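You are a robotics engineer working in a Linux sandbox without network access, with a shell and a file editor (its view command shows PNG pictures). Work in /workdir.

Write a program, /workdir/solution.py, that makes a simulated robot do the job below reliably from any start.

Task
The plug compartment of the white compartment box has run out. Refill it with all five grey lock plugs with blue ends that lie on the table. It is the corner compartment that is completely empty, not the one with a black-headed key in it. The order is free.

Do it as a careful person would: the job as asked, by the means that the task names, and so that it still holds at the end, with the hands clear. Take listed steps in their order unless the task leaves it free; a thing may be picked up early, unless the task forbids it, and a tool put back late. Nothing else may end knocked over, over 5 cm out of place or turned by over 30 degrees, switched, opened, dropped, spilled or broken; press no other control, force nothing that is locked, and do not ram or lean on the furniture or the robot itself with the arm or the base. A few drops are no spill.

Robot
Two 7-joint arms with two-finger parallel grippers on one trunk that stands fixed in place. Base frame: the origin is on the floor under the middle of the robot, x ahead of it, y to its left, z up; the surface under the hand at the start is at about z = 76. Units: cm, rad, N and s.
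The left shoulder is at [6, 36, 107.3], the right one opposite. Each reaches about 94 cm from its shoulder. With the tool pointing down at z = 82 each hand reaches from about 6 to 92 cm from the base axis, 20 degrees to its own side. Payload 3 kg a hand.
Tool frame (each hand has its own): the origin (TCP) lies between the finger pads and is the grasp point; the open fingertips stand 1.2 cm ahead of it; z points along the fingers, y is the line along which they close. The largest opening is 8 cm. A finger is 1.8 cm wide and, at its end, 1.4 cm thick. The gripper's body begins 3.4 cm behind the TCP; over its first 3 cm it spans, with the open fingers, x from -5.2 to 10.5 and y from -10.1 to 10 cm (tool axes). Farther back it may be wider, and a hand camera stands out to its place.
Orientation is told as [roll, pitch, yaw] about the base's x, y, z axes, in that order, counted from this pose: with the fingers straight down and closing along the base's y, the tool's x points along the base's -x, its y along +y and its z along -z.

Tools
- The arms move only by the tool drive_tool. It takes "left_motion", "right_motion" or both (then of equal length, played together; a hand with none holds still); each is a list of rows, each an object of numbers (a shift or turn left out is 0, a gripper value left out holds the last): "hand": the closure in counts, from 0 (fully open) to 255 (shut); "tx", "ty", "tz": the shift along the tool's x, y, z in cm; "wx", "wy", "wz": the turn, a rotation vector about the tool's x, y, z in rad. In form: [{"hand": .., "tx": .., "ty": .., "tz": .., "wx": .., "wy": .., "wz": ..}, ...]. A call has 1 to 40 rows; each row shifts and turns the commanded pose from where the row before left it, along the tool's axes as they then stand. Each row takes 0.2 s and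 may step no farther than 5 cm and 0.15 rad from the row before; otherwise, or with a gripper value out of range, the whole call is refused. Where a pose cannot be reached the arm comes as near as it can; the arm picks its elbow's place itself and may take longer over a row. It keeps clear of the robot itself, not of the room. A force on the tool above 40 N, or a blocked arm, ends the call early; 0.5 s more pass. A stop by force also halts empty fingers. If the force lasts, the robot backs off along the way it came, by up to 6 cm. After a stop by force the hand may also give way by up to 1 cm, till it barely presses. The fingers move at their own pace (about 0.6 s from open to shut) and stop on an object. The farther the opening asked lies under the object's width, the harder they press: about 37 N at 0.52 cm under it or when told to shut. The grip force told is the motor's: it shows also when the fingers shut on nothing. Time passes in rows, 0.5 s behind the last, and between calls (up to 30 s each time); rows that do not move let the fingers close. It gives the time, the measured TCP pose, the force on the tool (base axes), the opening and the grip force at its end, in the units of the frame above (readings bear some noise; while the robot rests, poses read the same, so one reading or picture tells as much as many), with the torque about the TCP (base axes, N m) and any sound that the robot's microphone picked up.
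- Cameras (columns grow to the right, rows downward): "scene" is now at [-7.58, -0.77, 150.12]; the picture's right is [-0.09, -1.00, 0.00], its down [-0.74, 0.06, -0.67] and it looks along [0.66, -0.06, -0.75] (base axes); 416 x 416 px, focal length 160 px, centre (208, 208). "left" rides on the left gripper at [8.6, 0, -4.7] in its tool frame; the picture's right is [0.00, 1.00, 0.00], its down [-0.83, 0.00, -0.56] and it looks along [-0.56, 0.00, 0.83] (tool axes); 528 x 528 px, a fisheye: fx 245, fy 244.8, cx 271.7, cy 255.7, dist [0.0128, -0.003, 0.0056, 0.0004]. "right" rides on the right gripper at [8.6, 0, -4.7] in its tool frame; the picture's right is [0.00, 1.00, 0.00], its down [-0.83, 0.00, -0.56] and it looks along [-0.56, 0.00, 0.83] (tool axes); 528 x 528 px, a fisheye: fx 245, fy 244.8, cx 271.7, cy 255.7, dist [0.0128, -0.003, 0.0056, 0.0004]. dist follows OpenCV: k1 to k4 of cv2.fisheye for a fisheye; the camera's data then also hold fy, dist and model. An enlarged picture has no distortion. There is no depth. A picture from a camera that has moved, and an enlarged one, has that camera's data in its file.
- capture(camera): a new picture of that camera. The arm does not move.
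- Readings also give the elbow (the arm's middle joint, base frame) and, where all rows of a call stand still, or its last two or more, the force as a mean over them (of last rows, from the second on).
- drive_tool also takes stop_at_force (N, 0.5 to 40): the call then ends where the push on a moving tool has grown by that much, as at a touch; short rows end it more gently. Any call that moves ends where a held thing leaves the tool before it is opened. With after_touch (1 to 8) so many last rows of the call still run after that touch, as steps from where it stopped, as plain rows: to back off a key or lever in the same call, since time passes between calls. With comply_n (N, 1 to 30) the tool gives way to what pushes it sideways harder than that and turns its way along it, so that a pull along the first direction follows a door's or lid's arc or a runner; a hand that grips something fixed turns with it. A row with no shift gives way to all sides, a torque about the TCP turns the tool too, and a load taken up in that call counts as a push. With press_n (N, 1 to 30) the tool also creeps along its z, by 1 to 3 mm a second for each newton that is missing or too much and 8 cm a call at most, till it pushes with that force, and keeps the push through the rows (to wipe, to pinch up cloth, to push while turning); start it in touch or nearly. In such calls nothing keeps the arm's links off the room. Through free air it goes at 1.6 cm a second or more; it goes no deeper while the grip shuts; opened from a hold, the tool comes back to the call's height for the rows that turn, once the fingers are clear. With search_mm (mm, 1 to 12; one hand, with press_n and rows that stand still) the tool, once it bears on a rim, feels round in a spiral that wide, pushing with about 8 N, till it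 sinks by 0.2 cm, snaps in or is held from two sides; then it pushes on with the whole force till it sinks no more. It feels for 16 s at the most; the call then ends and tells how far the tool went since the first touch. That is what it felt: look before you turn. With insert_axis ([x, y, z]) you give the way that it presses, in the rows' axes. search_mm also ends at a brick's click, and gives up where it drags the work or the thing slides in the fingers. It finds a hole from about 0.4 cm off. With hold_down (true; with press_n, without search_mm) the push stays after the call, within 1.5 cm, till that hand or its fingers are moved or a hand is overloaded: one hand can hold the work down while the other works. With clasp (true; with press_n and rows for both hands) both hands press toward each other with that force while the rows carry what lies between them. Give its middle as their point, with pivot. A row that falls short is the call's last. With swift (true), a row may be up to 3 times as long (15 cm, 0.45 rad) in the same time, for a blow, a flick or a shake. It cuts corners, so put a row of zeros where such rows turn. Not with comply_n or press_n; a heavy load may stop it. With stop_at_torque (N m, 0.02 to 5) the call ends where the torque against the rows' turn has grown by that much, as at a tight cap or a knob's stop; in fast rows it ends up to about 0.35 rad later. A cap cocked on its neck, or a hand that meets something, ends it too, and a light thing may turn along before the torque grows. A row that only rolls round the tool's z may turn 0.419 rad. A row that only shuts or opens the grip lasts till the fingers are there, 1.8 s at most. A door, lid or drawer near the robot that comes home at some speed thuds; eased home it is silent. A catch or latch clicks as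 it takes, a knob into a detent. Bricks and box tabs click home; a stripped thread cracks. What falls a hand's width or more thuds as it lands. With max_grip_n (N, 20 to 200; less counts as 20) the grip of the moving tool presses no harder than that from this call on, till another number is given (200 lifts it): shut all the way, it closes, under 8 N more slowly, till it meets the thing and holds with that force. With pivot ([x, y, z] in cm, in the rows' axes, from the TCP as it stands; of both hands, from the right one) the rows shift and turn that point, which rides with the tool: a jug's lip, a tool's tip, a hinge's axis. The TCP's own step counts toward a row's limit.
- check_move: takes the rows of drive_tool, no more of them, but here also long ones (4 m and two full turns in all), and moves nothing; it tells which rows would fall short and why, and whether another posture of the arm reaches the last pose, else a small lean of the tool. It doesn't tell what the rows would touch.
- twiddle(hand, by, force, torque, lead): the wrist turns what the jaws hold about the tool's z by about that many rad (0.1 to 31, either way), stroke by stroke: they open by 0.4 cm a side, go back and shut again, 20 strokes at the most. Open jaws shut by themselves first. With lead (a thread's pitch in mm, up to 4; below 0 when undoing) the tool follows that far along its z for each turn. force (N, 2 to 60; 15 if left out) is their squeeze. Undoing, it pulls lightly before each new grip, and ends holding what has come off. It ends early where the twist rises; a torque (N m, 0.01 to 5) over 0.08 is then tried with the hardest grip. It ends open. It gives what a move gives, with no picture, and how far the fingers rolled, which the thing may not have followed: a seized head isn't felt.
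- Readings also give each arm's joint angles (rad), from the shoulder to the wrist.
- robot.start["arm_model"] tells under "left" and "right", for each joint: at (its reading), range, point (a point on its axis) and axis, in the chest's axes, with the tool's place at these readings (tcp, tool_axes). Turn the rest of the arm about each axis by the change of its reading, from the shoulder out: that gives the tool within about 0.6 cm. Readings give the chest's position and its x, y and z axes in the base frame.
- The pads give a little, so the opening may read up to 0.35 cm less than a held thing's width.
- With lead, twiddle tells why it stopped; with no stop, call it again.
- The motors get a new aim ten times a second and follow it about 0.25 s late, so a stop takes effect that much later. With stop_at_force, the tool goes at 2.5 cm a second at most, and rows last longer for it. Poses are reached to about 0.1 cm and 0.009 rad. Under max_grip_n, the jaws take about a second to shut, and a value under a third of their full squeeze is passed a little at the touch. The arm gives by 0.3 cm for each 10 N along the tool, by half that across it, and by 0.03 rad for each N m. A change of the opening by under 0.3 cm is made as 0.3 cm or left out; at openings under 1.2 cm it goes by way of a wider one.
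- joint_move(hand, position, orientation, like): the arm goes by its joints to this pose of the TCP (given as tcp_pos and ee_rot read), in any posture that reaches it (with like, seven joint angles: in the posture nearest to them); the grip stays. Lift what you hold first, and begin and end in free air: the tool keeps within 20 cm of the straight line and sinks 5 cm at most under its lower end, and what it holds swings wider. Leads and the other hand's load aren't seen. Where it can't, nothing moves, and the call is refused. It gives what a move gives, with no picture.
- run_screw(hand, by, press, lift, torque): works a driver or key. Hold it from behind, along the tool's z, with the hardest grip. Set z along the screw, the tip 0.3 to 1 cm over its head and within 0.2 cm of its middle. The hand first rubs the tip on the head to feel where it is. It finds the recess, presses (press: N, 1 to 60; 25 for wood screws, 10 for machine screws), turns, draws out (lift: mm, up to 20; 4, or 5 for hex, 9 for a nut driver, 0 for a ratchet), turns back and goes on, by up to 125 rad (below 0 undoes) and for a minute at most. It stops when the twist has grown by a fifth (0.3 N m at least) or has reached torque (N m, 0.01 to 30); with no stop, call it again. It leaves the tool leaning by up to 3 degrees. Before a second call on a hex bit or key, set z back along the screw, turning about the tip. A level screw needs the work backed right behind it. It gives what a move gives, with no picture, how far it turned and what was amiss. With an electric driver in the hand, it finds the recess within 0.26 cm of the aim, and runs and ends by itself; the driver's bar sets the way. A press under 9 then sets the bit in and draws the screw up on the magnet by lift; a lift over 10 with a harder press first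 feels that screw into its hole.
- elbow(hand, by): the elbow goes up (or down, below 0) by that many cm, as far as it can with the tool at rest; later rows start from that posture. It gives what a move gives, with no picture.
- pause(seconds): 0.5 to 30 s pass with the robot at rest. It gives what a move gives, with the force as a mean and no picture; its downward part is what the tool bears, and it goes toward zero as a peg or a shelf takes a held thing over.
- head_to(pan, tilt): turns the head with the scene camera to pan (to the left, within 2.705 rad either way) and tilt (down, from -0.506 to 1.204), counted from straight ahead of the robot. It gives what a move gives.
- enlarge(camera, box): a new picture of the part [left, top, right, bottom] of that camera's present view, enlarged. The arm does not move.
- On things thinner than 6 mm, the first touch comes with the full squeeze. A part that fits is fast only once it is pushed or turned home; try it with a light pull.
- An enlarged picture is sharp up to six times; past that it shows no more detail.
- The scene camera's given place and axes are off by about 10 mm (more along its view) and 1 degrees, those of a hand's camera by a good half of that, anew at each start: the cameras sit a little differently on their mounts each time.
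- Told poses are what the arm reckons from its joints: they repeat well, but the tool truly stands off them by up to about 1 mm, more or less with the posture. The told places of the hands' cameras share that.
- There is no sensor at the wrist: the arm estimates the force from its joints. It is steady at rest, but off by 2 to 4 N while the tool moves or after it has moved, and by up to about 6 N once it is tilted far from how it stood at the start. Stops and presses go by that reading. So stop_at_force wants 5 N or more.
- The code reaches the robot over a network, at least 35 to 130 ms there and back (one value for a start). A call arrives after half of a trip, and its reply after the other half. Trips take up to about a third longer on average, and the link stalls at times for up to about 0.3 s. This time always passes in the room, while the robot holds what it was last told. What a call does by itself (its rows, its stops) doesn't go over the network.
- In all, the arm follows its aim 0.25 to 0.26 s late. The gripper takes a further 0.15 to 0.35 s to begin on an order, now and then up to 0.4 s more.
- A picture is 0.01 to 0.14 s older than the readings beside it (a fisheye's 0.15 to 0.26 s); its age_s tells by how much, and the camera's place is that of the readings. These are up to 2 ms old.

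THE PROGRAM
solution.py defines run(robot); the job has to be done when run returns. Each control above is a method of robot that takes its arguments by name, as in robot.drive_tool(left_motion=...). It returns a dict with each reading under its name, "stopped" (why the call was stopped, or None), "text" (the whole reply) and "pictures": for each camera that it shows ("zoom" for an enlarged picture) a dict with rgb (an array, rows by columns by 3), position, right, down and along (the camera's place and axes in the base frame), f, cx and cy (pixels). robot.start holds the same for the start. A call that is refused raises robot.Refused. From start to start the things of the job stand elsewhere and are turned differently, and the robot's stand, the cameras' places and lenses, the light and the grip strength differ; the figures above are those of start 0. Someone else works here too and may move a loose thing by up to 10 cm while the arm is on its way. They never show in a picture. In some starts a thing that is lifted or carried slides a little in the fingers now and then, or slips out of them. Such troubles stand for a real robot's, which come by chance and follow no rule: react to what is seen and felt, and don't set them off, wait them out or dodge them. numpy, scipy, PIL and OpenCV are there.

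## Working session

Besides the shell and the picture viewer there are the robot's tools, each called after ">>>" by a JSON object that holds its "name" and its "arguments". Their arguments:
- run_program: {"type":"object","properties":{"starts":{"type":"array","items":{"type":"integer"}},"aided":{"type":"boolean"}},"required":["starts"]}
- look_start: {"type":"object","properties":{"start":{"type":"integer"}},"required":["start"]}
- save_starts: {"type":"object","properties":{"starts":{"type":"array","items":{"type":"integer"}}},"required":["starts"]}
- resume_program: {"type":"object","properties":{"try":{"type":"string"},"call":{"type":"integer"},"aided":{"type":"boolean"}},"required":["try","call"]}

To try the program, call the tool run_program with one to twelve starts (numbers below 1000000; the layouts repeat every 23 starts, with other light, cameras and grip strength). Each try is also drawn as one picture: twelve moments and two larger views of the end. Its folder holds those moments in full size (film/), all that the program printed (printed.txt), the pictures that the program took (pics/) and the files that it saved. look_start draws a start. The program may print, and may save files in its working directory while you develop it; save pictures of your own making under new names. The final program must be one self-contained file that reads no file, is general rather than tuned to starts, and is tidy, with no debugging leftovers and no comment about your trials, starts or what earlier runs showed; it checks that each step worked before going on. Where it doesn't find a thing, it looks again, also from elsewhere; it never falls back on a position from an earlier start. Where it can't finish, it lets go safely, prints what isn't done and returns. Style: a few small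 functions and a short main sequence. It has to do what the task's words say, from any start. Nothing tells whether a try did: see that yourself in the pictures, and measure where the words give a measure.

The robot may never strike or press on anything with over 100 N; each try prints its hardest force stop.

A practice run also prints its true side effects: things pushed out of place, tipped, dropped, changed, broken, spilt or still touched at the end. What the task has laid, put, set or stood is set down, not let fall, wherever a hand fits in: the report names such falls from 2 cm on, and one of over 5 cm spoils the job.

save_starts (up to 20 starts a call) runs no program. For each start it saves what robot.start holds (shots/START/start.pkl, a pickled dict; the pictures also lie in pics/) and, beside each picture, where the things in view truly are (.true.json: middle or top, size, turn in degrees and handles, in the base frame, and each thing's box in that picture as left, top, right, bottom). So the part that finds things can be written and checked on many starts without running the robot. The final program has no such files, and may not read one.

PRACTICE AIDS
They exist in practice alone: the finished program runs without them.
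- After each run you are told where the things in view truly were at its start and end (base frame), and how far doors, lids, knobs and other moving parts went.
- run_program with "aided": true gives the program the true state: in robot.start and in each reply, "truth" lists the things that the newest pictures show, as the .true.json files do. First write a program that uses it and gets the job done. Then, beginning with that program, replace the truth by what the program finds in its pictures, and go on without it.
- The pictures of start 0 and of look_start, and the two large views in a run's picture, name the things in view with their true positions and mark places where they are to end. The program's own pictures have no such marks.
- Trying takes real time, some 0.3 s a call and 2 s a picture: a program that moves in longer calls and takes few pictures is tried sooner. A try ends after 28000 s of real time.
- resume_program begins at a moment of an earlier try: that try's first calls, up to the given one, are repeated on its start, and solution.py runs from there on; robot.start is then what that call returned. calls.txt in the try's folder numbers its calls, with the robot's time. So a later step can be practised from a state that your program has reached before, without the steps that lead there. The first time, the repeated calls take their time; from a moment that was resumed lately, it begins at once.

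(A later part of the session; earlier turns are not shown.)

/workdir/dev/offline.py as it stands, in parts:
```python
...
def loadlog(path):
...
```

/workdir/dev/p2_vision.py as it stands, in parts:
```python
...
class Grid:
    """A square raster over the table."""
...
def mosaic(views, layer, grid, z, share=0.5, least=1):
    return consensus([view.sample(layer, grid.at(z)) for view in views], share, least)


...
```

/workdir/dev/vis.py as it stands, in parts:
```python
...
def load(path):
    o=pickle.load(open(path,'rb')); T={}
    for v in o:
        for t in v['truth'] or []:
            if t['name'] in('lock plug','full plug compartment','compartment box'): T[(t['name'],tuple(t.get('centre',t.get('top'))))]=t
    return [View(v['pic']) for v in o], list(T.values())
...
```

```bash
cd /workdir; ls; ls dev runs; cat dev/p1_head.py; cat dev/p2_vision.py
```

```text
dev
pics
runs
shots
solution.py
start0
dev:
base.py
e1.py
e2.py
e3.py
e4.py
e5.py
offline.py
p1_head.py
p2_vision.py
vis.py

runs:
003_start0
004_start0
005_start1
006_start19
006_start3
006_start7
006_start8
007_start22
007_start5
007_start8
"""Refill the empty corner compartment of the box with the five blue-ended lock plugs.

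Lengths are in cm and angles in rad. A pose is [x, y, z, yaw, lean about x, lean about y]
of the TCP in the base frame, counted from the fingers pointing straight down.
"""
import itertools
from collections import namedtuple

import cv2
import numpy as np
from scipy import ndimage
from scipy.optimize import least_squares, minimize
from scipy.spatial.transform import Rotation

PLUGS = 5
PLUG_LENGTH, PLUG_WIDTH = 3.3, 1.15
AXIS_HEIGHT = 0.67          # of a lying plug, over what it lies on
HEAD_OFFSET = 1.45          # from a plug's middle to the middle of its blue end

CELL = np.array([8.97, 9.55])   # pitch of the box's 3 x 2 compartments, along and across
WALL, RIM, FLOOR = 0.35, 4.8, 0.3

TABLE_GUESS = 76.0
SHOULDER = np.array([6.0, 36.0, 107.3])
WRIST_BEHIND, WRIST_ASIDE = 20.7, 8.8   # the wrist joint, from the TCP
MAX_STRETCH = 71.4                      # shoulder to wrist
YAW_RANGE = (-4.0, 0.9)
PARKED = np.array([38.0, -55.0, 108.0, 0.0, 0.0, 0.0])
FULL_OPENING = 8.0
TOUCH_FORCE = 6.0
DOWN = np.diag([-1.0, 1.0, -1.0])
UP = np.array([0.0, 0.0, 1.0, 0.0, 0.0, 0.0])

Plug = namedtuple("Plug", "centre heading")
Grasp = namedtuple("Grasp", "pose opening width load")


class Trouble(Exception):
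    """A step did not work out; the scene has to be looked at anew."""


# ------------------------------------------------------------------ pictures

def heading_vector(angle):
    return np.stack([np.cos(angle), np.sin(angle)], axis=-1)


def place(points, centre, angle):
    """Points of a plane frame at (centre, angle), in the base frame."""
    c, s = np.cos(angle), np.sin(angle)
    return np.asarray(points) @ np.array([[c, s], [-s, c]]) + centre


def lattice(*axes):
    """All combinations of the given values, one a row."""
    return np.stack(np.meshgrid(*axes, indexing="ij"), axis=-1).reshape(-1, len(axes))


class Grid:
    """A square raster over the table."""

    def __init__(self, centre, half, step):
        ticks = np.arange(-half, half + step / 2, step)
        self.origin, self.step = np.asarray(centre[:2]) - half, step
        self.xy = lattice(ticks, ticks).reshape(len(ticks), len(ticks), 2) + centre[:2]

    def at(self, z):
        return np.dstack([self.xy, np.full(self.xy.shape[:2], z)])

    def read(self, image, xy, order=1):
        index = (np.reshape(xy, (-1, 2)) - self.origin) / self.step
        return ndimage.map_coordinates(image, index.T, order=order).reshape(np.shape(xy)[:-1])

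    def blur(self, image, width):
        return cv2.GaussianBlur(np.float32(image), (0, 0), width / self.step)


class View:
    """A picture of the hand's fisheye camera, as log brightness and log colour ratios."""

    def __init__(self, picture, opening):
        self.picture, self.opening = picture, opening
        self.logs = np.log(cv2.GaussianBlur(np.float32(picture["rgb"]), (0, 0), 0.7) + 8)
        self.correct(np.zeros(6), np.zeros(3))

    def correct(self, mount, wood):
        """Apply the camera's mounting error, and count colours from that of the table."""
        told = np.column_stack([self.picture[key] for key in ("right", "down", "along")])
        self.eye = self.picture["position"] + told @ mount[:3]
        self.axes = told @ Rotation.from_rotvec(mount[3:6]).as_matrix()
        red, green, blue = np.moveaxis(self.logs - np.float32(wood), 2, 0)
        self.layers = {"light": (red + green + blue) / 3, "cold": blue - red, "green": green - red}

    def sample(self, layer, points):
        """A layer at an array of points; NaN where the picture ends or the gripper hides them."""
        x, y, z = np.moveaxis((points - self.eye) @ self.axes, -1, 0)
        radius = np.hypot(x, y) + 1e-9
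        angle = np.arctan2(radius, z)
        lens = self.picture
        scale = angle * np.polyval(np.r_[lens["dist"][::-1], 1], angle ** 2) / radius
        u, v = lens["cx"] + lens["f"] * scale * x, lens["cy"] + lens["fy"] * scale * y
        values = cv2.remap(self.layers[layer], np.float32(u), np.float32(v), cv2.INTER_LINEAR,
                           borderValue=np.nan)
        by_finger = (abs(x) > (self.opening / 2 - 1.1) / 10.5 * z) & (abs(x) < (self.opening / 2 + 3.6) / 7 * z)
        values[(angle > 1.02) | (y > 0.62 * z) | (by_finger & (y > 0.26 * z))] = np.nan
        return values

    def detail(self, grid, z, fine, coarse):
        """Band-passed brightness on the level z."""
        light = self.sample("light", grid.at(z))
        seen = np.isfinite(light)
        low = [grid.blur(np.nan_to_num(light), width) / (grid.blur(seen, width) + 1e-6)
               for width in (fine, coarse)]
        return np.where(seen, low[0] - low[1], np.nan)


def consensus(images, share=0.5, least=1):
    """The quantile of several images over those that show a pixel; 0 where too few do."""
    ordered = np.sort(images, axis=0)
    count = np.isfinite(ordered).sum(axis=0)
    rank = np.maximum(count - 1, 0) * share
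    low, high = (np.take_along_axis(ordered, f(rank).astype(int)[None], 0)[0] for f in (np.floor, np.ceil))
    return np.where(count >= least, low + (high - low) * (rank % 1), 0).astype(np.float32)


def mosaic(views, layer, grid, z, share=0.5, least=1):
    return consensus([view.sample(layer, grid.at(z)) for view in views], share, least)


def roughness(views, grid, z):
    """How much sharp detail the views show on the level z."""
    return consensus([grid.blur(abs(view.detail(grid, z, 0.05, 0.3)), 0.12) for view in views])


# ------------------------------------------------------------------ camera mount

def match_table(views, table):
    """Pairs of rays, in two views' own axes, that show the same patch of the table."""
    grid, half, slack = Grid([66.0, 20.0], 45, 0.15), 16, 14
    points, reach, patterns, pairs = grid.at(table), half + slack, [], []
    for view in views:
        detail = view.detail(grid, table, 0.15, 0.75)
        near = np.linalg.norm(grid.xy - view.eye[:2], axis=2) < 1.2 * (view.eye[2] - table)
        usable = ndimage.minimum_filter(np.isfinite(detail) & near, 2 * reach + 1, mode="constant")
        patterns.append((np.float32(np.tanh(12 * np.nan_to_num(detail))), usable))
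    for i, j in itertools.combinations(range(len(views)), 2):
        for a, b in np.argwhere((patterns[i][1] & patterns[j][1])[::16, ::16]) * 16:
            patch = patterns[i][0][a - half:a + half + 1, b - half:b + half + 1]
            window = patterns[j][0][a - reach:a + reach + 1, b - reach:b + reach + 1]
            fit = cv2.matchTemplate(window, patch, cv2.TM_CCOEFF_NORMED)
            r, c = np.unravel_index(fit.argmax(), fit.shape)
            if fit[r, c] > 0.55 and 0 < min(r, c) and max(r, c) < 2 * slack:
                sides = np.array([[fit[r - 1, c], fit[r, c - 1]], [fit[r + 1, c], fit[r, c + 1]]])
                shift = np.array([r, c]) - slack + (sides[0] - sides[1]) / (2 * sides.sum(0) - 4 * fit[r, c] - 1e-9)
                other = points[a, b] + np.r_[shift * grid.step, 0]
                pairs.append((i, j, (points[a, b] - views[i].eye) @ views[i].axes,
                              (other - views[j].eye) @ views[j].axes))
    return pairs


def fit_mount(views, pairs, table):
    """The camera's shift and turn on its mount that make the paired rays meet on the table,
    and the points where they then do."""
    first, second, first_rays, second_rays = map(np.array, zip(*pairs))
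    eyes, axes = np.array([v.eye for v in views]), np.array([v.axes for v in views])

    def hits(mount, index, rays):
        eye = eyes[index] + axes[index] @ mount[:3]
        ray = np.einsum("nij,nj->ni", axes[index], Rotation.from_rotvec(mount[3:]).apply(rays))
        return (eye + ray * ((table - eye[:, 2]) / ray[:, 2])[:, None])[:, :2]

    def gaps(mount):
        return (hits(mount, first, first_rays) - hits(mount, second, second_rays)).ravel()

    mount = np.zeros(6)
    for scale in (0.4, 0.15, 0.06):
        mount = least_squares(gaps, mount, loss="cauchy", f_scale=scale, x_scale=[1] * 3 + [0.03] * 3).x
    met = np.linalg.norm(gaps(mount).reshape(-1, 2), axis=1) < 0.15
    return mount, hits(mount, first, first_rays)[met]


# ------------------------------------------------------------------ plugs

def blue_spots(view, table):
    """Where on the table's level a view shows blue spots no larger than a few plug ends."""
    grid = Grid(view.eye, 1.6 * (view.eye[2] - table), 0.12)
    cold = np.nan_to_num(view.sample("cold", grid.at(table + AXIS_HEIGHT)))
    labels, count = ndimage.label(cold > 0.7)
    ids = np.arange(1, count + 1)
    area = ndimage.sum(cold > 0.7, labels, ids) * grid.step ** 2
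    ids = ids[(area > 0.12) & (area < 6) & (ndimage.maximum(cold, labels, ids) > 0.85)]
    middles = np.reshape(ndimage.center_of_mass(cold - 0.6, labels, ids), (-1, 2))
    return np.column_stack([grid.origin + middles * grid.step, np.full(len(ids), table + AXIS_HEIGHT)])


def find_heads(views, table):
    """The plugs' blue ends: points on or a little over the table where blue rays meet."""
    spots = [(i, view.eye, spot) for i, view in enumerate(views) for spot in blue_spots(view, table)]
    if not spots:
        return []
    source, eyes, rays = map(np.array, zip(*spots))
    rays = (rays - eyes) / (rays - eyes)[:, 2:]
    levels = table + np.arange(0.2, 7.0, 0.1)
    tracks = eyes + (levels[:, None, None] - eyes[:, 2:]) * rays
    apart = np.linalg.norm(tracks[:, :, None] - tracks[:, None], axis=3)
    votes = np.clip(1 - (apart / 0.7) ** 2, 0, 1) * (source[:, None] != source)
    heads = []
    while votes.max() > 0.4:
        level, ray = np.unravel_index(votes.sum(axis=2).argmax(), votes.shape[:2])
        members = np.r_[ray, np.flatnonzero(votes[level, ray])]
        head = tracks[level, members].mean(axis=0)
        shown = [view.sample("cold", head[None, None])[0, 0] for view in views
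                 if np.linalg.norm(view.eye[:2] - head[:2]) < view.eye[2] - head[2]]
        if len(set(source[members])) >= 0.3 * np.isfinite(shown).sum():
            heads.append(head)
        votes[:, members] = votes[:, :, members] = 0
    return heads


def fit_plug(views, head, table):
    """The plug that ends in this blue head, or None if no grey body adjoins it."""
    z = table + AXIS_HEIGHT if head[2] < table + 1.4 else head[2] - 0.1
    grid = Grid(head, 4.5, 0.05)
    cold = mosaic(views, "cold", grid, z)
    blue = grid.blur(np.clip((cold - 0.55) / 0.4, 0, 1), 0.12)
    body = grid.blur(np.clip(cold / 0.35, -0.3, 1) + np.clip(roughness(views, grid, z) / 0.1, 0, 1), 0.1)
    along = np.linspace(-1.1, 1.1, 12)
    parts = [lattice([HEAD_OFFSET], np.linspace(-0.55, 0.55, 7)), lattice(along, [-0.4, -0.15, 0.15, 0.4]),
             lattice(along, [-0.95, 0.95])]

    def scores(pose):
        end, inside, beside = (place(part, pose[:2], pose[2]) for part in parts)
        return grid.read(blue, end).mean(), grid.read(body, inside).mean() - grid.read(body, beside).mean()

    def cost(pose):
        return -sum(scores(pose))

    start = min((np.r_[head[:2] - HEAD_OFFSET * heading_vector(angle), angle]
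                 for angle in np.radians(np.arange(0, 360, 6))), key=cost)
    pose = minimize(cost, start, method="Nelder-Mead",
                    options={"initial_simplex": np.vstack([start, start + 0.15 * np.eye(3)])}).x
    fit_plug.dbg = scores(pose)
    return Plug(np.r_[pose[:2], z], pose[2]) if min(scores(pose)) > 0.15 else None


# ------------------------------------------------------------------ the box

class Box:
    """The compartment box: its middle, the heading of its long side and the table's height."""

    def __init__(self, centre, angle, table):
        self.centre, self.angle, self.table = centre, angle, table

    def local(self, xy):
        return place(xy - self.centre, 0, -self.angle)

    def middle(self, cell):
        return place(cell * CELL, self.centre, self.angle)

    def within(self, xy, cell, margin=0.0):
        return np.all(abs(self.local(xy) - cell * CELL) < CELL / 2 - margin, axis=-1)

    def covers(self, xy, margin):
        return np.all(abs(self.local(xy)) < CELL * [1.5, 1] + margin, axis=-1)

    def on_wall(self, xy, margin):
        off_line = abs((self.local(xy) + CELL * [0, 0.5] + CELL * 10) % CELL - CELL / 2)
        return self.covers(xy, WALL / 2 + margin) & (off_line.min(axis=-1) < WALL / 2 + margin)


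RIM_LINES = CELL * np.vstack([lattice(np.linspace(-1.5, 1.5, 91), [-1, 0, 1]),
                              lattice([-1.5, -0.5, 0.5, 1.5], np.linspace(-1, 1, 61))])


def rim_ridges(views, grid, table):
    """Thin bright lines that the views agree on, at the height of the box's rim."""
    return consensus([np.clip(view.detail(grid, table + RIM, 0.12, 0.5) / 0.15, -1, 1) for view in views], 0.3)


def find_box(views, table, centre, half):
    """The box within a square round centre, by its rim's pattern; None if that isn't there."""
    grid = Grid(centre, half, 0.15)
    ridges = rim_ridges(views, grid, table)
    coarse, guesses = grid.blur(np.maximum(ridges, 0), 0.2)[::2, ::2], []
    for angle in np.radians(np.arange(0, 180, 2)):
        pattern = np.zeros((121, 121), np.float32)
        pattern[tuple(np.round(place(RIM_LINES, 0, angle) / (2 * grid.step) + 60).astype(int).T)] = 1
        fit = cv2.filter2D(coarse, -1, pattern - cv2.blur(pattern, (7, 7)), borderType=cv2.BORDER_CONSTANT)
        guesses.append((fit.max() / pattern.sum(), *grid.xy[::2, ::2].reshape(-1, 2)[fit.argmax()], angle))
    start = np.array(max(guesses)[1:])
    best = minimize(lambda pose: -grid.read(ridges, place(RIM_LINES, pose[:2], pose[2])).mean(), start,
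                    method="Nelder-Mead",
                    options={"initial_simplex": np.vstack([start, start + np.diag([0.2, 0.2, 0.015])])})
    find_box.dbg = -best.fun
    return Box(best.x[:2], best.x[2], table) if -best.fun > 0.2 else None


def fullness(views, box, cell):
    """How much detail shows on the part of a compartment's floor that the views look onto."""
    grid, floor, details = Grid(box.middle(cell), 6.5, 0.1), box.table + FLOOR, []
    for view in views:
        through = grid.xy + (view.eye[:2] - grid.xy) * (RIM - FLOOR) / (view.eye[2] - floor)
        clear = box.within(grid.xy, cell, 0.8) & box.within(through, cell, 0.8)
        details.append(np.where(clear, abs(view.detail(grid, floor, 0.08, 0.4)), np.nan))
    shown = np.isfinite(details).any(axis=0)
    return consensus(details)[shown].mean() if shown.sum() * grid.step ** 2 > 25 else np.nan
```

```bash
cd /workdir; cat dev/base.py; echo ------; cat dev/e5.py; echo ------; cat dev/offline.py
```

```text
import numpy as np, cv2, pickle, time
from scipy.spatial.transform import Rotation as Rot
DOWN = np.diag([-1.0, 1.0, -1.0])
def rot(rpy): return Rot.from_euler('xyz', rpy).as_matrix() @ DOWN
def rpy(R): return Rot.from_matrix(R @ DOWN).as_euler('xyz')
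def pose(rd, side): return np.array(rd[side+'_tcp_pos']), rot(rd[side+'_ee_rot'])
def rows_to(p0,R0,p1,R1,step=4.0,turn=0.12,hand=None):
    w = Rot.from_matrix(R0.T@R1).as_rotvec()
    n = max(1,int(np.ceil(max(np.linalg.norm(p1-p0)/step, np.linalg.norm(w)/turn))))
    rows=[]
    for i in range(n):
        R = R0@Rot.from_rotvec(w*i/n).as_matrix()
        t = R.T@(p1-p0)/n
        r=dict(zip(['tx','ty','tz','wx','wy','wz'],map(float,[*t,*(w/n)])))
        if hand is not None: r['hand']=hand
        rows.append(r)
    return rows
class B:
    def __init__(s,robot): s.r=robot; s.rd=robot.start
    def go(s,side,p,R,hand=None,step=4.0,**kw):
        p0,R0=pose(s.rd,side)
        rows=rows_to(p0,R0,np.array(p,float),R,step=step,hand=hand)
        for i in range(0,len(rows),40):
            s.rd=s.r.drive_tool(**{side+'_motion':rows[i:i+40]},**kw)
        p2,R2=pose(s.rd,side)
        print('go',side,np.round(p,1),'err',np.round(p2-p,2),round(Rot.from_matrix(R.T@R2).magnitude(),3),s.rd['stopped'],s.rd[side+'_joint angles'],'t',s.rd['clock'],list(s.rd['pictures']))
        return s.rd
def project(pic,P):
    P=np.atleast_2d(P)-pic['position']
    x,y,z=P@pic['right'],P@pic['down'],P@pic['along']
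    if pic.get('model')=='fisheye':
        r=np.hypot(x,y)+1e-9; th=np.arctan2(r,z); k=pic['dist']
        d=th*(1+k[0]*th**2+k[1]*th**4+k[2]*th**6+k[3]*th**8)
        return np.c_[pic['cx']+pic['f']*d*x/r,pic['cy']+pic['fy']*d*y/r]
    return np.c_[pic['cx']+pic['f']*x/z,pic['cy']+pic['f']*y/z]
def look_R(along,right):
    # tool rotation so that the camera looks along `along`, with picture right = right
    a=np.array(along,float);a/=np.linalg.norm(a); r=np.array(right,float); r-=a*(r@a); r/=np.linalg.norm(r); d=np.cross(a,r)
    C=np.array([[0,1,0],[-0.8267,0,-0.5627],[-0.5627,0,0.8267]]).T
    return np.c_[r,d,a]@C.T
def frame(q):
    return (Rot.from_rotvec([q[4],q[5],0])*Rot.from_rotvec([0,0,q[3]])).as_matrix()@DOWN
def as_q(rd,side):
    p,R=pose(rd,side)
    ax=np.cross([0,0,-1],R[:,2]); s=np.linalg.norm(ax)
    tilt=ax*(np.arcsin(min(s,1))/s if s>1e-9 else 0)
    Y=Rot.from_rotvec(-tilt).as_matrix()@R@DOWN
    mid=-1.2 if side=='left' else 1.2
    yaw=(np.arctan2(Y[1,0],Y[0,0])-mid+np.pi)%(2*np.pi)-np.pi+mid
    return np.r_[p,yaw,tilt[:2]]
def qrows(a,b,step=3.5,turn=0.12):
    n=max(1,int(np.ceil(max(np.linalg.norm(b[:3]-a[:3])/step,(abs(b[3]-a[3])+np.linalg.norm(b[4:]-a[4:]))/turn))))
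    qs=np.linspace(a,b,n+1); rows=[]
    for u,v in zip(qs,qs[1:]):
        R=frame(u)
        rows.append(dict(zip(['tx','ty','tz','wx','wy','wz'],map(float,[*(R.T@(v[:3]-u[:3])),*Rot.from_matrix(R.T@frame(v)).as_rotvec()]))))
    return rows
def lean(p,deg,sh=(6,36)):
    d=np.array(p[:2],float)-sh; d/=np.linalg.norm(d)
    return np.radians(deg)*np.array([d[1],-d[0]])
def stretch(q,sh=np.array([6,36,107.3])):
    z=frame(q)[:,2]; v=q[:3]-20.69*z-sh; a=v@z
    return np.hypot(a,np.linalg.norm(v-a*z)-8.8)
def gq(b,side,q,step=3.5,hand=None,quiet=False,**kw):
    q=np.array(q,float)
    rows=qrows(as_q(b.rd,side),q,step)+[{},{}]
    if hand is not None: rows[0]['hand']=hand
    for i in range(0,len(rows),40):
        b.rd=b.r.drive_tool(**{side+'_motion':rows[i:i+40]},**kw)
        if b.rd['stopped']: break
    if not quiet: print('gq',np.round(q,2),'err',np.round(as_q(b.rd,side)-q,3),'str %.1f'%stretch(q),b.rd['stopped'],b.rd[side+'_joint angles'],'F',b.rd[side+'_ft_force'],'t',b.rd['clock'])
    return b.rd
------
import json
def run(robot):
    np.set_printoptions(suppress=True,linewidth=200,precision=2)
    b=B(robot); out=[]; T={}
    def shot(tag):
        c=robot.capture(camera='left')
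        out.append(dict(tag=tag,pic=c['pictures']['left'],rd={k:v for k,v in b.rd.items() if k not in('pictures','truth')},truth=c.get('truth')))
        for t in c['truth']:
            if t['name']=='full plug compartment': T['c']=t
        return [t for t in c['truth'] if t['name']=='lock plug']
    sh=np.array([6,36.])
    def over(p,z,yaw):
        d=np.array(p[:2])-sh; r=np.linalg.norm(d); p=sh+d*min(r,82)/r
        return np.r_[p,z,yaw,lean(p,np.clip((min(r,82)-74)*2,0,20))]
    gq(b,'right',[38,-55,108,0,0,0],quiet=True)
    views=[(50,10,0),(50,-20,0),(62,-45,0),(78,-30,0),(80,-10,0),(80,10,0),(78,-8,-90),(78,5,-180),(78,-20,-180),(70,-40,-180),(58,-10,-180),(52,-38,-90)]
    P={}
    for r,a,yaw in views:
        a=np.radians(a)
        gq(b,'left',over(sh+r*np.array([np.cos(a),np.sin(a)]),100,np.radians(yaw)),quiet=True)
        for t in shot('survey'): P[tuple(np.round(t['centre']))]=t
    yaws=[0,-np.pi/2,-np.pi]
    def look(p,tag,z=92):
        for yaw in yaws:
            gq(b,'left',over(p,z,yaw),quiet=True); L=shot(tag)
        yaws.reverse(); return L
    def need(q):
        for t in range(0,46,2):
            yield t
    look(T['c']['top'],'box',95)
    for n,t in enumerate(P.values()):
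        L=look(t['centre'],'plug')
        if not L: continue
        t=min(L,key=lambda u:np.linalg.norm(np.subtract(u['centre'],t['centre'])))
        c=np.array(t['centre']); a=np.radians(t['yaw']); d=c[:2]-sh; bearing=np.arctan2(d[1],d[0])
        best=None
        for ends in (0,1):
            for k in range(-3,4):
                yaw=a+k*np.pi+ends*np.pi/2
                if not -3.9<yaw<0.9: continue
                for th in np.radians(np.arange(-42,43,3)):
                    q=np.r_[c[:2],76.15+1.2*np.cos(th)+0.9*abs(np.sin(th)),yaw,th*np.array([-np.sin(yaw),np.cos(yaw)])]
                    if stretch(q)>71.3: continue
                    R=frame(q)
                    if (q[:3]+R@[9.4,0,-4.9])[2]<79.5: continue
                    cost=abs(th)+ends*0.5+0.02*abs(yaw+3)
                    if best is None or cost<best[0]: best=cost,q,ends
        if best is None: print('no grasp',c); continue
        _,q,ends=best
        if 66<c[0]<90 and c[1]-T['c']['top'][1]<15 or c[1]-T['c']['top'][1]<-12: q[2]+=0.25
        print('PLUG',c,t['yaw'],'ends',ends,'q',q)
        up=np.array([0,0,1,0,0,0.])
        gq(b,'left',q+up*14,quiet=True); gq(b,'left',q+up*6,quiet=True); shot('hover')
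        gq(b,'left',q+up*2,hand=int(255*(1-(4.6 if ends else 2.8)/8)),stop_at_force=8,quiet=True); print('  s',b.rd['stopped'])
        gq(b,'left',q,step=0.3,stop_at_force=6,quiet=True); print('  err',as_q(b.rd,'left')-q,b.rd['stopped'],b.rd['left_ft_force'],b.rd['left_elbow'])
        b.rd=robot.drive_tool(left_motion=[{'hand':255},{},{}]); w0=b.rd['left_gripper_width'],b.rd['left_finger_force']
        q[2]=84.5; gq(b,'left',q,step=1.5,quiet=True); shot('held'); w1=b.rd['left_gripper_width']
        cc=np.array(T['c']['top']); p=cc[:2]+[[-1.8,0],[1.8,0],[0,0],[-1.8,0],[1.8,0],[0,0]][n%6] if not ends else cc[:2]
        yaw=-np.pi if not ends else -np.pi*1.25
        for th in range(0,40,2):
            q=np.r_[p,78.5,yaw,lean(p,th)]
            if stretch(q)<71.3: break
        gq(b,'left',q+up*6,step=2.5,quiet=True); shot('overbox'); w2=b.rd['left_gripper_width']
        gq(b,'left',q-up*0.5,step=0.4,stop_at_force=6,quiet=True); print('  set th',th,'err',as_q(b.rd,'left')-q,(b.rd['stopped'] or '')[:20],b.rd['left_ft_force'],'w',w0,w1,w2,b.rd['left_gripper_width'])
        b.rd=robot.drive_tool(left_motion=[{'hand':int(255*(1-(w1+0.7)/8))},{},{}])
        gq(b,'left',q+up*8,step=1.5,quiet=True); gq(b,'left',q+up*14,hand=0,quiet=True)
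        look(T['c']['top'],'box',95)
    pickle.dump(out,open('log.pkl','wb'))
------
import sys,pickle,glob,time,os,warnings
import numpy as np, cv2
np.set_printoptions(suppress=True,linewidth=200,precision=2)
def module():
    ns={}
    src=''.join(open(f).read() for f in sorted(glob.glob('/workdir/dev/p[0-9]_*.py')))
    exec(compile(src,'parts','exec'),ns); return ns
S=module(); globals().update({k:v for k,v in S.items() if not k.startswith('__')})
def loadlog(path):
    o=pickle.load(open(path,'rb'))
    V=[View(v['pic'],v['rd']['left_gripper_width']) for v in o]
    for v,e in zip(V,o): v.tag=e.get('tag','survey'); v.truth=e['truth'] or []; v.rd=e['rd']
    Sv=[]
    for v in V:
        if v.tag!='survey': break
        Sv.append(v)
    f=path+'.mount.npy'
    if os.path.exists(f): m=np.load(f)
    else:
        t=time.time(); pairs=match_table(Sv,76.0); m,pts=fit_mount(Sv,pairs,76.0); np.save(f,m); print('cal',len(pairs),len(pts),m[:3],np.degrees(m[3:]),time.time()-t)
    wood=np.median(np.array([v.logs[60:300,120:420] for v in Sv]).reshape(-1,3),axis=0)
    for v in V: v.correct(m,wood)
    return V,Sv
def truth_plugs(vs):
    T={}
    for v in vs:
        for t in v.truth:
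            if t['name']=='lock plug': T[tuple(np.round(np.array(t['centre'])/0.6))]=t
    return list(T.values())
def groups(V,tag):
    P=[v for v in V if v.tag==tag]; return [P[k:k+3] for k in range(0,len(P),3)]
def report(vs,heads,T,near=None):
    out=[]
    for h in heads:
        if near is not None and np.linalg.norm(h[:2]-near[:2])>9: continue
        p=fit_plug(vs,h,76.0); sc=np.array(fit_plug.dbg)
        if p is None: out.append(f'REJ{h}{sc}'); continue
        t=min(T,key=lambda t:np.linalg.norm(t['centre']-p.centre)); e=p.centre-t['centre']
        if np.linalg.norm(e)>1.5: out.append(f'FALSE{h}{sc}'); continue
        da=(np.degrees(p.heading)-t['yaw']+90)%180-90
        out.append('(%.2f %.2f z%.1f a%.0f s%.1f/%.1f)'%(e[0],e[1],h[2]-76,da,*sc))
    return ' '.join(out)
```

```bash
cd /workdir; ls runs/007_start8 runs/007_start8/film shots/0 shots/0/pics; cat runs/007_start8/printed.txt; python3 -c "
import json,glob
for f in glob.glob('shots/8/**/*scene*.true.json',recursive=True):
    print(f); 
    d=json.load(open(f))
    for t in (d if isinstance(d,list) else d.get('things',d)): print(t)
"
```

```text
runs/007_start8:
calls.txt
film
film.png
log.pkl
log.pkl.mount.npy
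mount.npy
pics
printed.txt
solution.py

runs/007_start8/film:
00_0s.png
01_17s.png
02_36s.png
03_59s.png
04_83s.png
05_107s.png
06_137s.png
07_163s.png
08_199s.png
09_239s.png
10_282s.png
11_317s.png

shots/0:
pics
start.pkl

shots/0/pics:
000_left.json
000_left.png
000_left.true.json
000_right.json
000_right.png
000_right.true.json
000_scene.json
000_scene.png
000_scene.true.json
PLUG [59.6 17.4 76.7] 162.0 ends 0 q [59.6  17.4  77.35 -3.46 -0.   -0.  ]
  s None
  err [ 0.04 -0.03 -0.    0.   -0.    0.01] None [-0.7, 1.2, 0.8] [32.9, 45.2, 123.4]
  set th 0 err [ 0.    0.02 -0.49 -0.   -0.   -0.  ]  [-1.5, 0.7, 0.4] w (1.15, 39.2) 1.15 1.15 1.15
PLUG [51.9 30.  76.7] -128.0 ends 0 q [51.9  30.   77.35 -2.23  0.   -0.  ]
  s None
  err [0.11 0.   0.08 0.01 0.   0.  ] stopped in row 9 (left hand): the force on the tool changed by as much as was asked; the commanded pose now lies on the row's line, as far along as the tool got [-0.5, 0.5, 0.8] [23.4, 21.99, 131.17]
  set th 6 err [ 0.01  0.05 -0.51 -0.   -0.   -0.  ]  [-0.8, 0.5, 2.1] w (1.12, 38.7) 1.12 1.12 1.12
PLUG [58.5 12.1 76.7] 158.0 ends 0 q [58.5  12.1  77.35 -3.53 -0.   -0.  ]
  s None
  err [ 0.02  0.    0.01  0.   -0.    0.  ] None [0.4, 0.6, 0.6] [21.98, 14.2, 125.6]
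  set th 2 err [ 0.11 -0.07  0.61 -0.    0.    0.  ] stopped in row 17 (l [-0.8, 0.7, 1.5] w (1.15, 39.0) 1.15 1.15 1.15
PLUG [51.5  3.4 76.7] -69.0 ends 0 q [51.5   3.4  77.35 -1.2   0.    0.  ]
  s None
  err [ 0.03  0.02 -0.03  0.   -0.   -0.01] None [0.4, 0.7, 1.4] [11.4, 7.09, 121.39]
  set th 0 err [ 0.    0.04  1.76 -0.   -0.    0.  ] stopped in row 13 (l [-1.8, 1.0, 1.4] w (1.15, 38.9) 1.15 1.15 1.15
PLUG [89.2 21.5 76.7] 23.0 ends 0 q [89.2  21.5  77.84 -2.74  0.14 -0.34]
  s None
  err [ 0.02 -0.02  0.05  0.    0.    0.  ] None [-0.5, 1.4, -0.1] [36.48, 24.7, 104.3]
  set th 6 err [-0.02  0.01  2.3  -0.01 -0.01 -0.  ] stopped in row 13 (l [-0.7, 3.0, 1.1] w (1.12, 39.0) 1.12 1.12 1.12
shots/8/pics/000_scene.true.json
{'name': 'lock plug', 'centre': [89.2, 21.5, 76.7], 'size': [3.3, 1.4, 1.4], 'yaw': 23.0, 'tilt': 3, 'foot_top_z': [75.9, 77.5]}
{'name': 'lock plug', 'centre': [59.6, 17.4, 76.7], 'size': [3.3, 1.4, 1.4], 'yaw': 162.0, 'tilt': 3, 'foot_top_z': [75.9, 77.5]}
{'name': 'lock plug', 'centre': [51.9, 30.0, 76.7], 'size': [3.3, 1.4, 1.4], 'yaw': -128.0, 'tilt': 3, 'foot_top_z': [75.9, 77.5]}
{'name': 'lock plug', 'centre': [58.5, 12.1, 76.7], 'size': [3.3, 1.4, 1.4], 'yaw': 158.0, 'tilt': 3, 'foot_top_z': [75.9, 77.5]}
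{'name': 'lock plug', 'centre': [51.5, 3.4, 76.7], 'size': [3.3, 1.4, 1.4], 'yaw': -69.0, 'tilt': 3, 'foot_top_z': [75.9, 77.5]}
{'name': 'second key', 'centre': [51.8, 35.4, 76.4], 'moves': 'turns', 'axis': [-0.06, 0.03, 1.0], 'pivot': [52.3, 36.4, 76.4], 'now': 5.3, 'shut_open': [-150.0, 150.0]}
{'name': 'second key', 'centre': [56.7, 34.2, 77.3], 'moves': 'turns', 'axis': [0.15, 0.28, 0.95], 'pivot': [57.5, 34.9, 77.0], 'now': 52.3, 'shut_open': [-150.0, 150.0]}
{'name': 'second key', 'centre': [55.9, 37.8, 77.2], 'moves': 'turns', 'axis': [-0.12, 0.11, 0.99], 'pivot': [56.5, 36.9, 77.4], 'now': -37.2, 'shut_open': [-150.0, 150.0]}
{'name': 'second key', 'centre': [55.5, 36.4, 76.3], 'moves': 'turns', 'axis': [0.03, 0.01, 1.0], 'pivot': [55.2, 35.3, 76.4], 'now': -49.4, 'shut_open': [-150.0, 150.0]}
{'name': 'key pair', 'centre': [55.8, 39.6, 76.5], 'size': [5.6, 2.5, 0.6], 'yaw': 28.0, 'tilt': 4, 'foot_top_z': [76.0, 76.9]}
{'name': 'key pair', 'centre': [57.7, 31.1, 76.3], 'size': [5.6, 2.5, 0.6], 'yaw': -62.0, 'tilt': 2, 'foot_top_z': [76.0, 76.7]}
{'name': 'key pair', 'centre': [60.4, 34.3, 78.2], 'size': [5.6, 2.5, 0.6], 'yaw': -49.0, 'tilt': 9, 'foot_top_z': [77.4, 78.9]}
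{'name': 'key', 'centre': [56.9, 28.3, 76.3], 'size': [5.6, 2.5, 0.6], 'yaw': 117.0, 'tilt': 0, 'foot_top_z': [76.0, 76.6]}
{'name': 'key', 'centre': [58.9, 34.5, 77.5], 'size': [5.6, 2.5, 0.6], 'yaw': -149.0, 'tilt': 15, 'foot_top_z': [76.4, 78.6]}
{'name': 'key pair', 'centre': [57.5, 37.3, 76.6], 'size': [5.6, 2.5, 0.6], 'yaw': -151.0, 'tilt': 3, 'foot_top_z': [76.2, 77.1]}
{'name': 'key', 'centre': [57.1, 44.1, 76.3], 'size': [5.6, 2.5, 0.6], 'yaw': 24.0, 'tilt': 0, 'foot_top_z': [76.0, 76.6]}
```

View /workdir/start0/pics/000_scene.png

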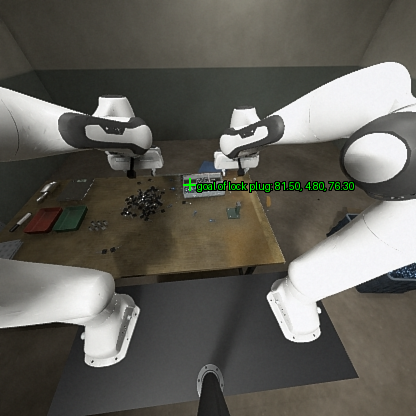

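View /workdir/runs/007_start22/film.png

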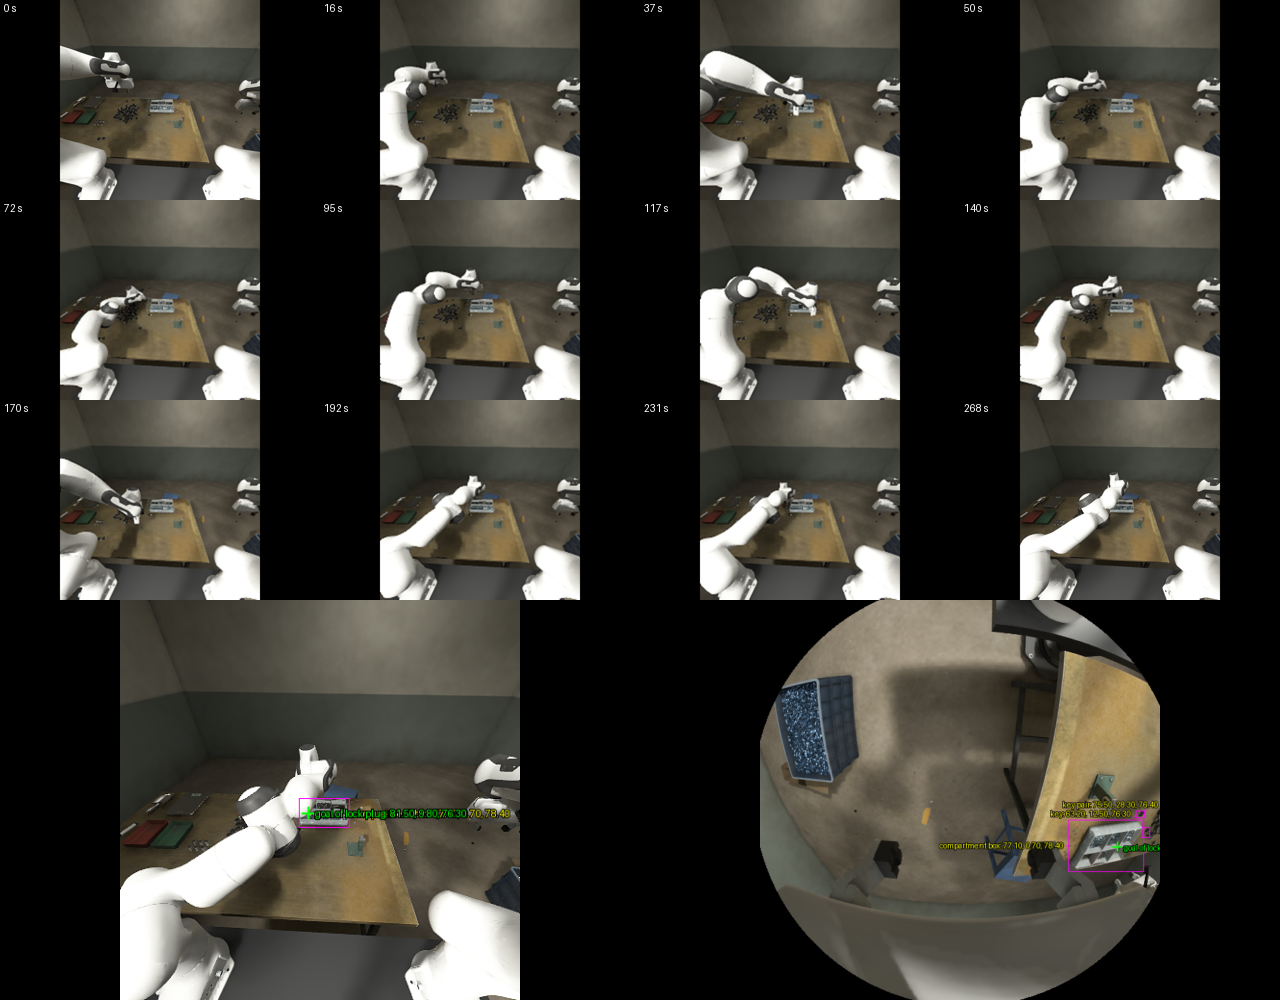

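```bash
cd /workdir/dev; cat > m1.py <<'E'
from offline import *
import sys
V,Sv=loadlog(sys.argv[1])
g=Grid([68,14],40,0.08)
ims=[]
L=mosaic(Sv,'light',g,76.3); C=mosaic(Sv,'cold',g,76.3); G=mosaic(Sv,'green',g,76.3)
r=L-(C+G)/3; rgb=np.dstack([r+C,r+G,r])+np.log([70,110,140])
im=np.clip(np.exp(rgb),0,255).astype(np.uint8)[::-1,::-1]
cv2.imwrite('/tmp/m1.png',im)
E
python3 m1.py ../runs/007_start22/log.pkl; cat ../runs/007_start22/printed.txt
```

```text
PLUG [93.3 29.  76.7] 151.0 ends 0 q [93.3  29.   77.65 -3.65 -0.3  -0.55]
  s None
  err [-0.04  0.02  0.07 -0.    0.    0.  ] None [1.4, -2.1, 0.8] [38.0, 38.89, 101.3]
  set th 0 err [ 0.02 -0.12  0.06  0.01 -0.   -0.  ] stopped in row 18 (l [-0.5, 1.4, 0.5] w (1.16, 33.2) 1.16 1.16 1.16
PLUG [55.3 -7.1 76.7] 104.0 ends 0 q [55.3  -7.1  77.6  -1.33  0.    0.  ]
  s None
  err [ 0.08  0.09 -0.1   0.   -0.    0.  ] None [-0.5, 1.0, 0.7] [33.29, 26.1, 122.3]
  set th 6 err [-0.03  0.08 -0.44 -0.01 -0.   -0.  ]  [-0.8, 0.6, 0.4] w (1.12, 32.8) 1.12 1.12 1.12
PLUG [45.6 20.1 76.7] 101.0 ends 0 q [45.6  20.1  77.35 -1.38  0.    0.  ]
  s None
  err [-0.02 -0.05  0.01 -0.    0.   -0.  ] None [1.2, 1.3, -0.7] [18.48, 19.6, 132.61]
  set th 2 err [ 0.04  0.09  0.57  0.    0.   -0.01] stopped in row 16 (l [-1.1, 1.5, 0.4] w (1.16, 32.7) 1.16 1.16 1.16
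PLUG [83.1 21.7 76.7] 163.0 ends 0 q [83.1  21.7  77.6  -3.44 -0.   -0.  ]
  s None
  err [ 0.06 -0.03 -0.03 -0.    0.    0.  ] None [-2.4, 1.0, 0.3] [36.59, 24.6, 108.4]
  set th 0 err [ 0.09 -0.02  0.66  0.   -0.   -0.  ] stopped in row 16 (l [0.3, 2.0, 2.0] w (1.12, 33.1) 1.12 1.12 1.12
no grasp [90.   3.3 76.7]
```

View /tmp/m1.png

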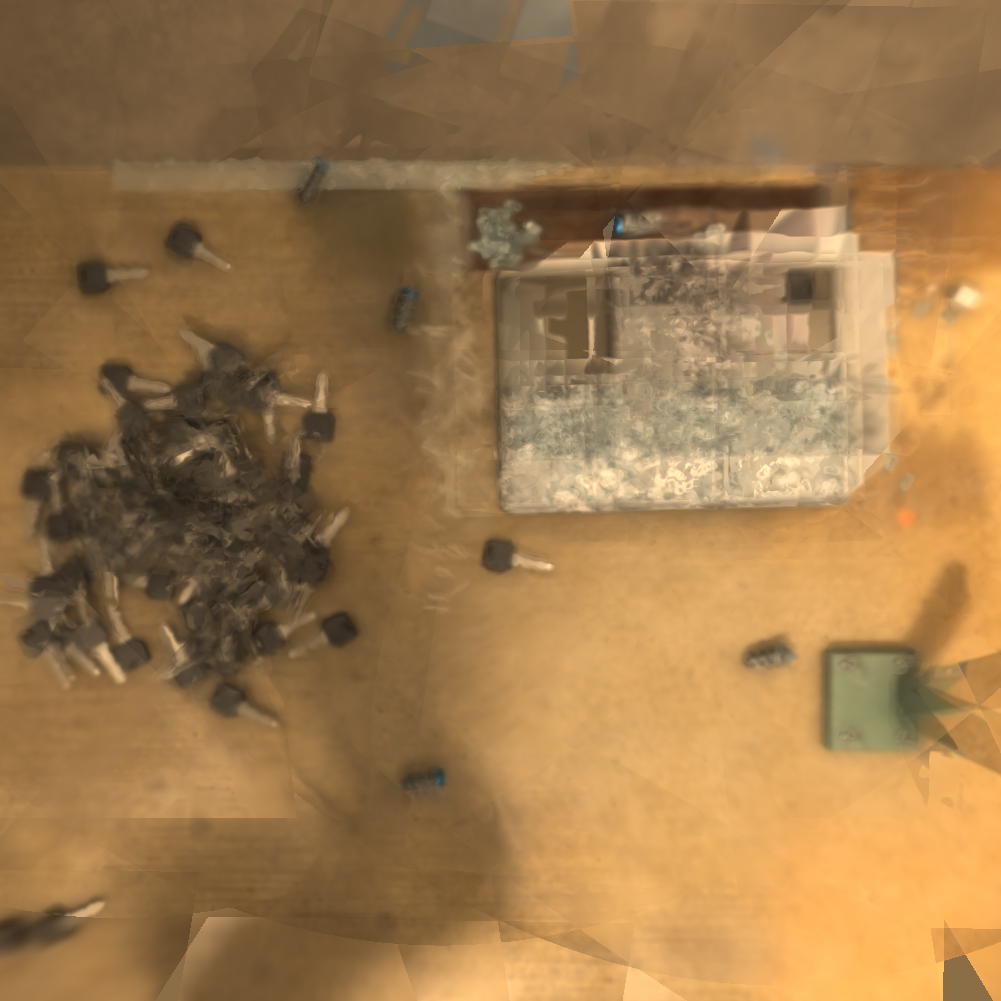

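```bash
cd /workdir/dev; cat > m2.py <<'E'
from offline import *
import sys
logs=['../runs/005_start1/survey.pkl','../runs/006_start7/survey.pkl','../runs/006_start19/survey.pkl','../runs/007_start22/log.pkl']
rows=[]
for f in logs:
    V,Sv=loadlog(f)
    g=Grid([68,14],42,0.25)
    L=mosaic(Sv,'light',g,76.3); C=mosaic(Sv,'cold',g,76.3); G=mosaic(Sv,'green',g,76.3)
    def n(a,lo,hi): return np.clip((a-lo)/(hi-lo)*255,0,255).astype(np.uint8)[::-1,::-1]
    rows.append(np.hstack([n(L,-1.5,0.5),n(C,-0.2,0.8),n(G-C/2,-0.1,0.3)]))
cv2.imwrite('/tmp/m2.png',np.vstack(rows))
E
python3 m2.py
```

```text
(no output)
```

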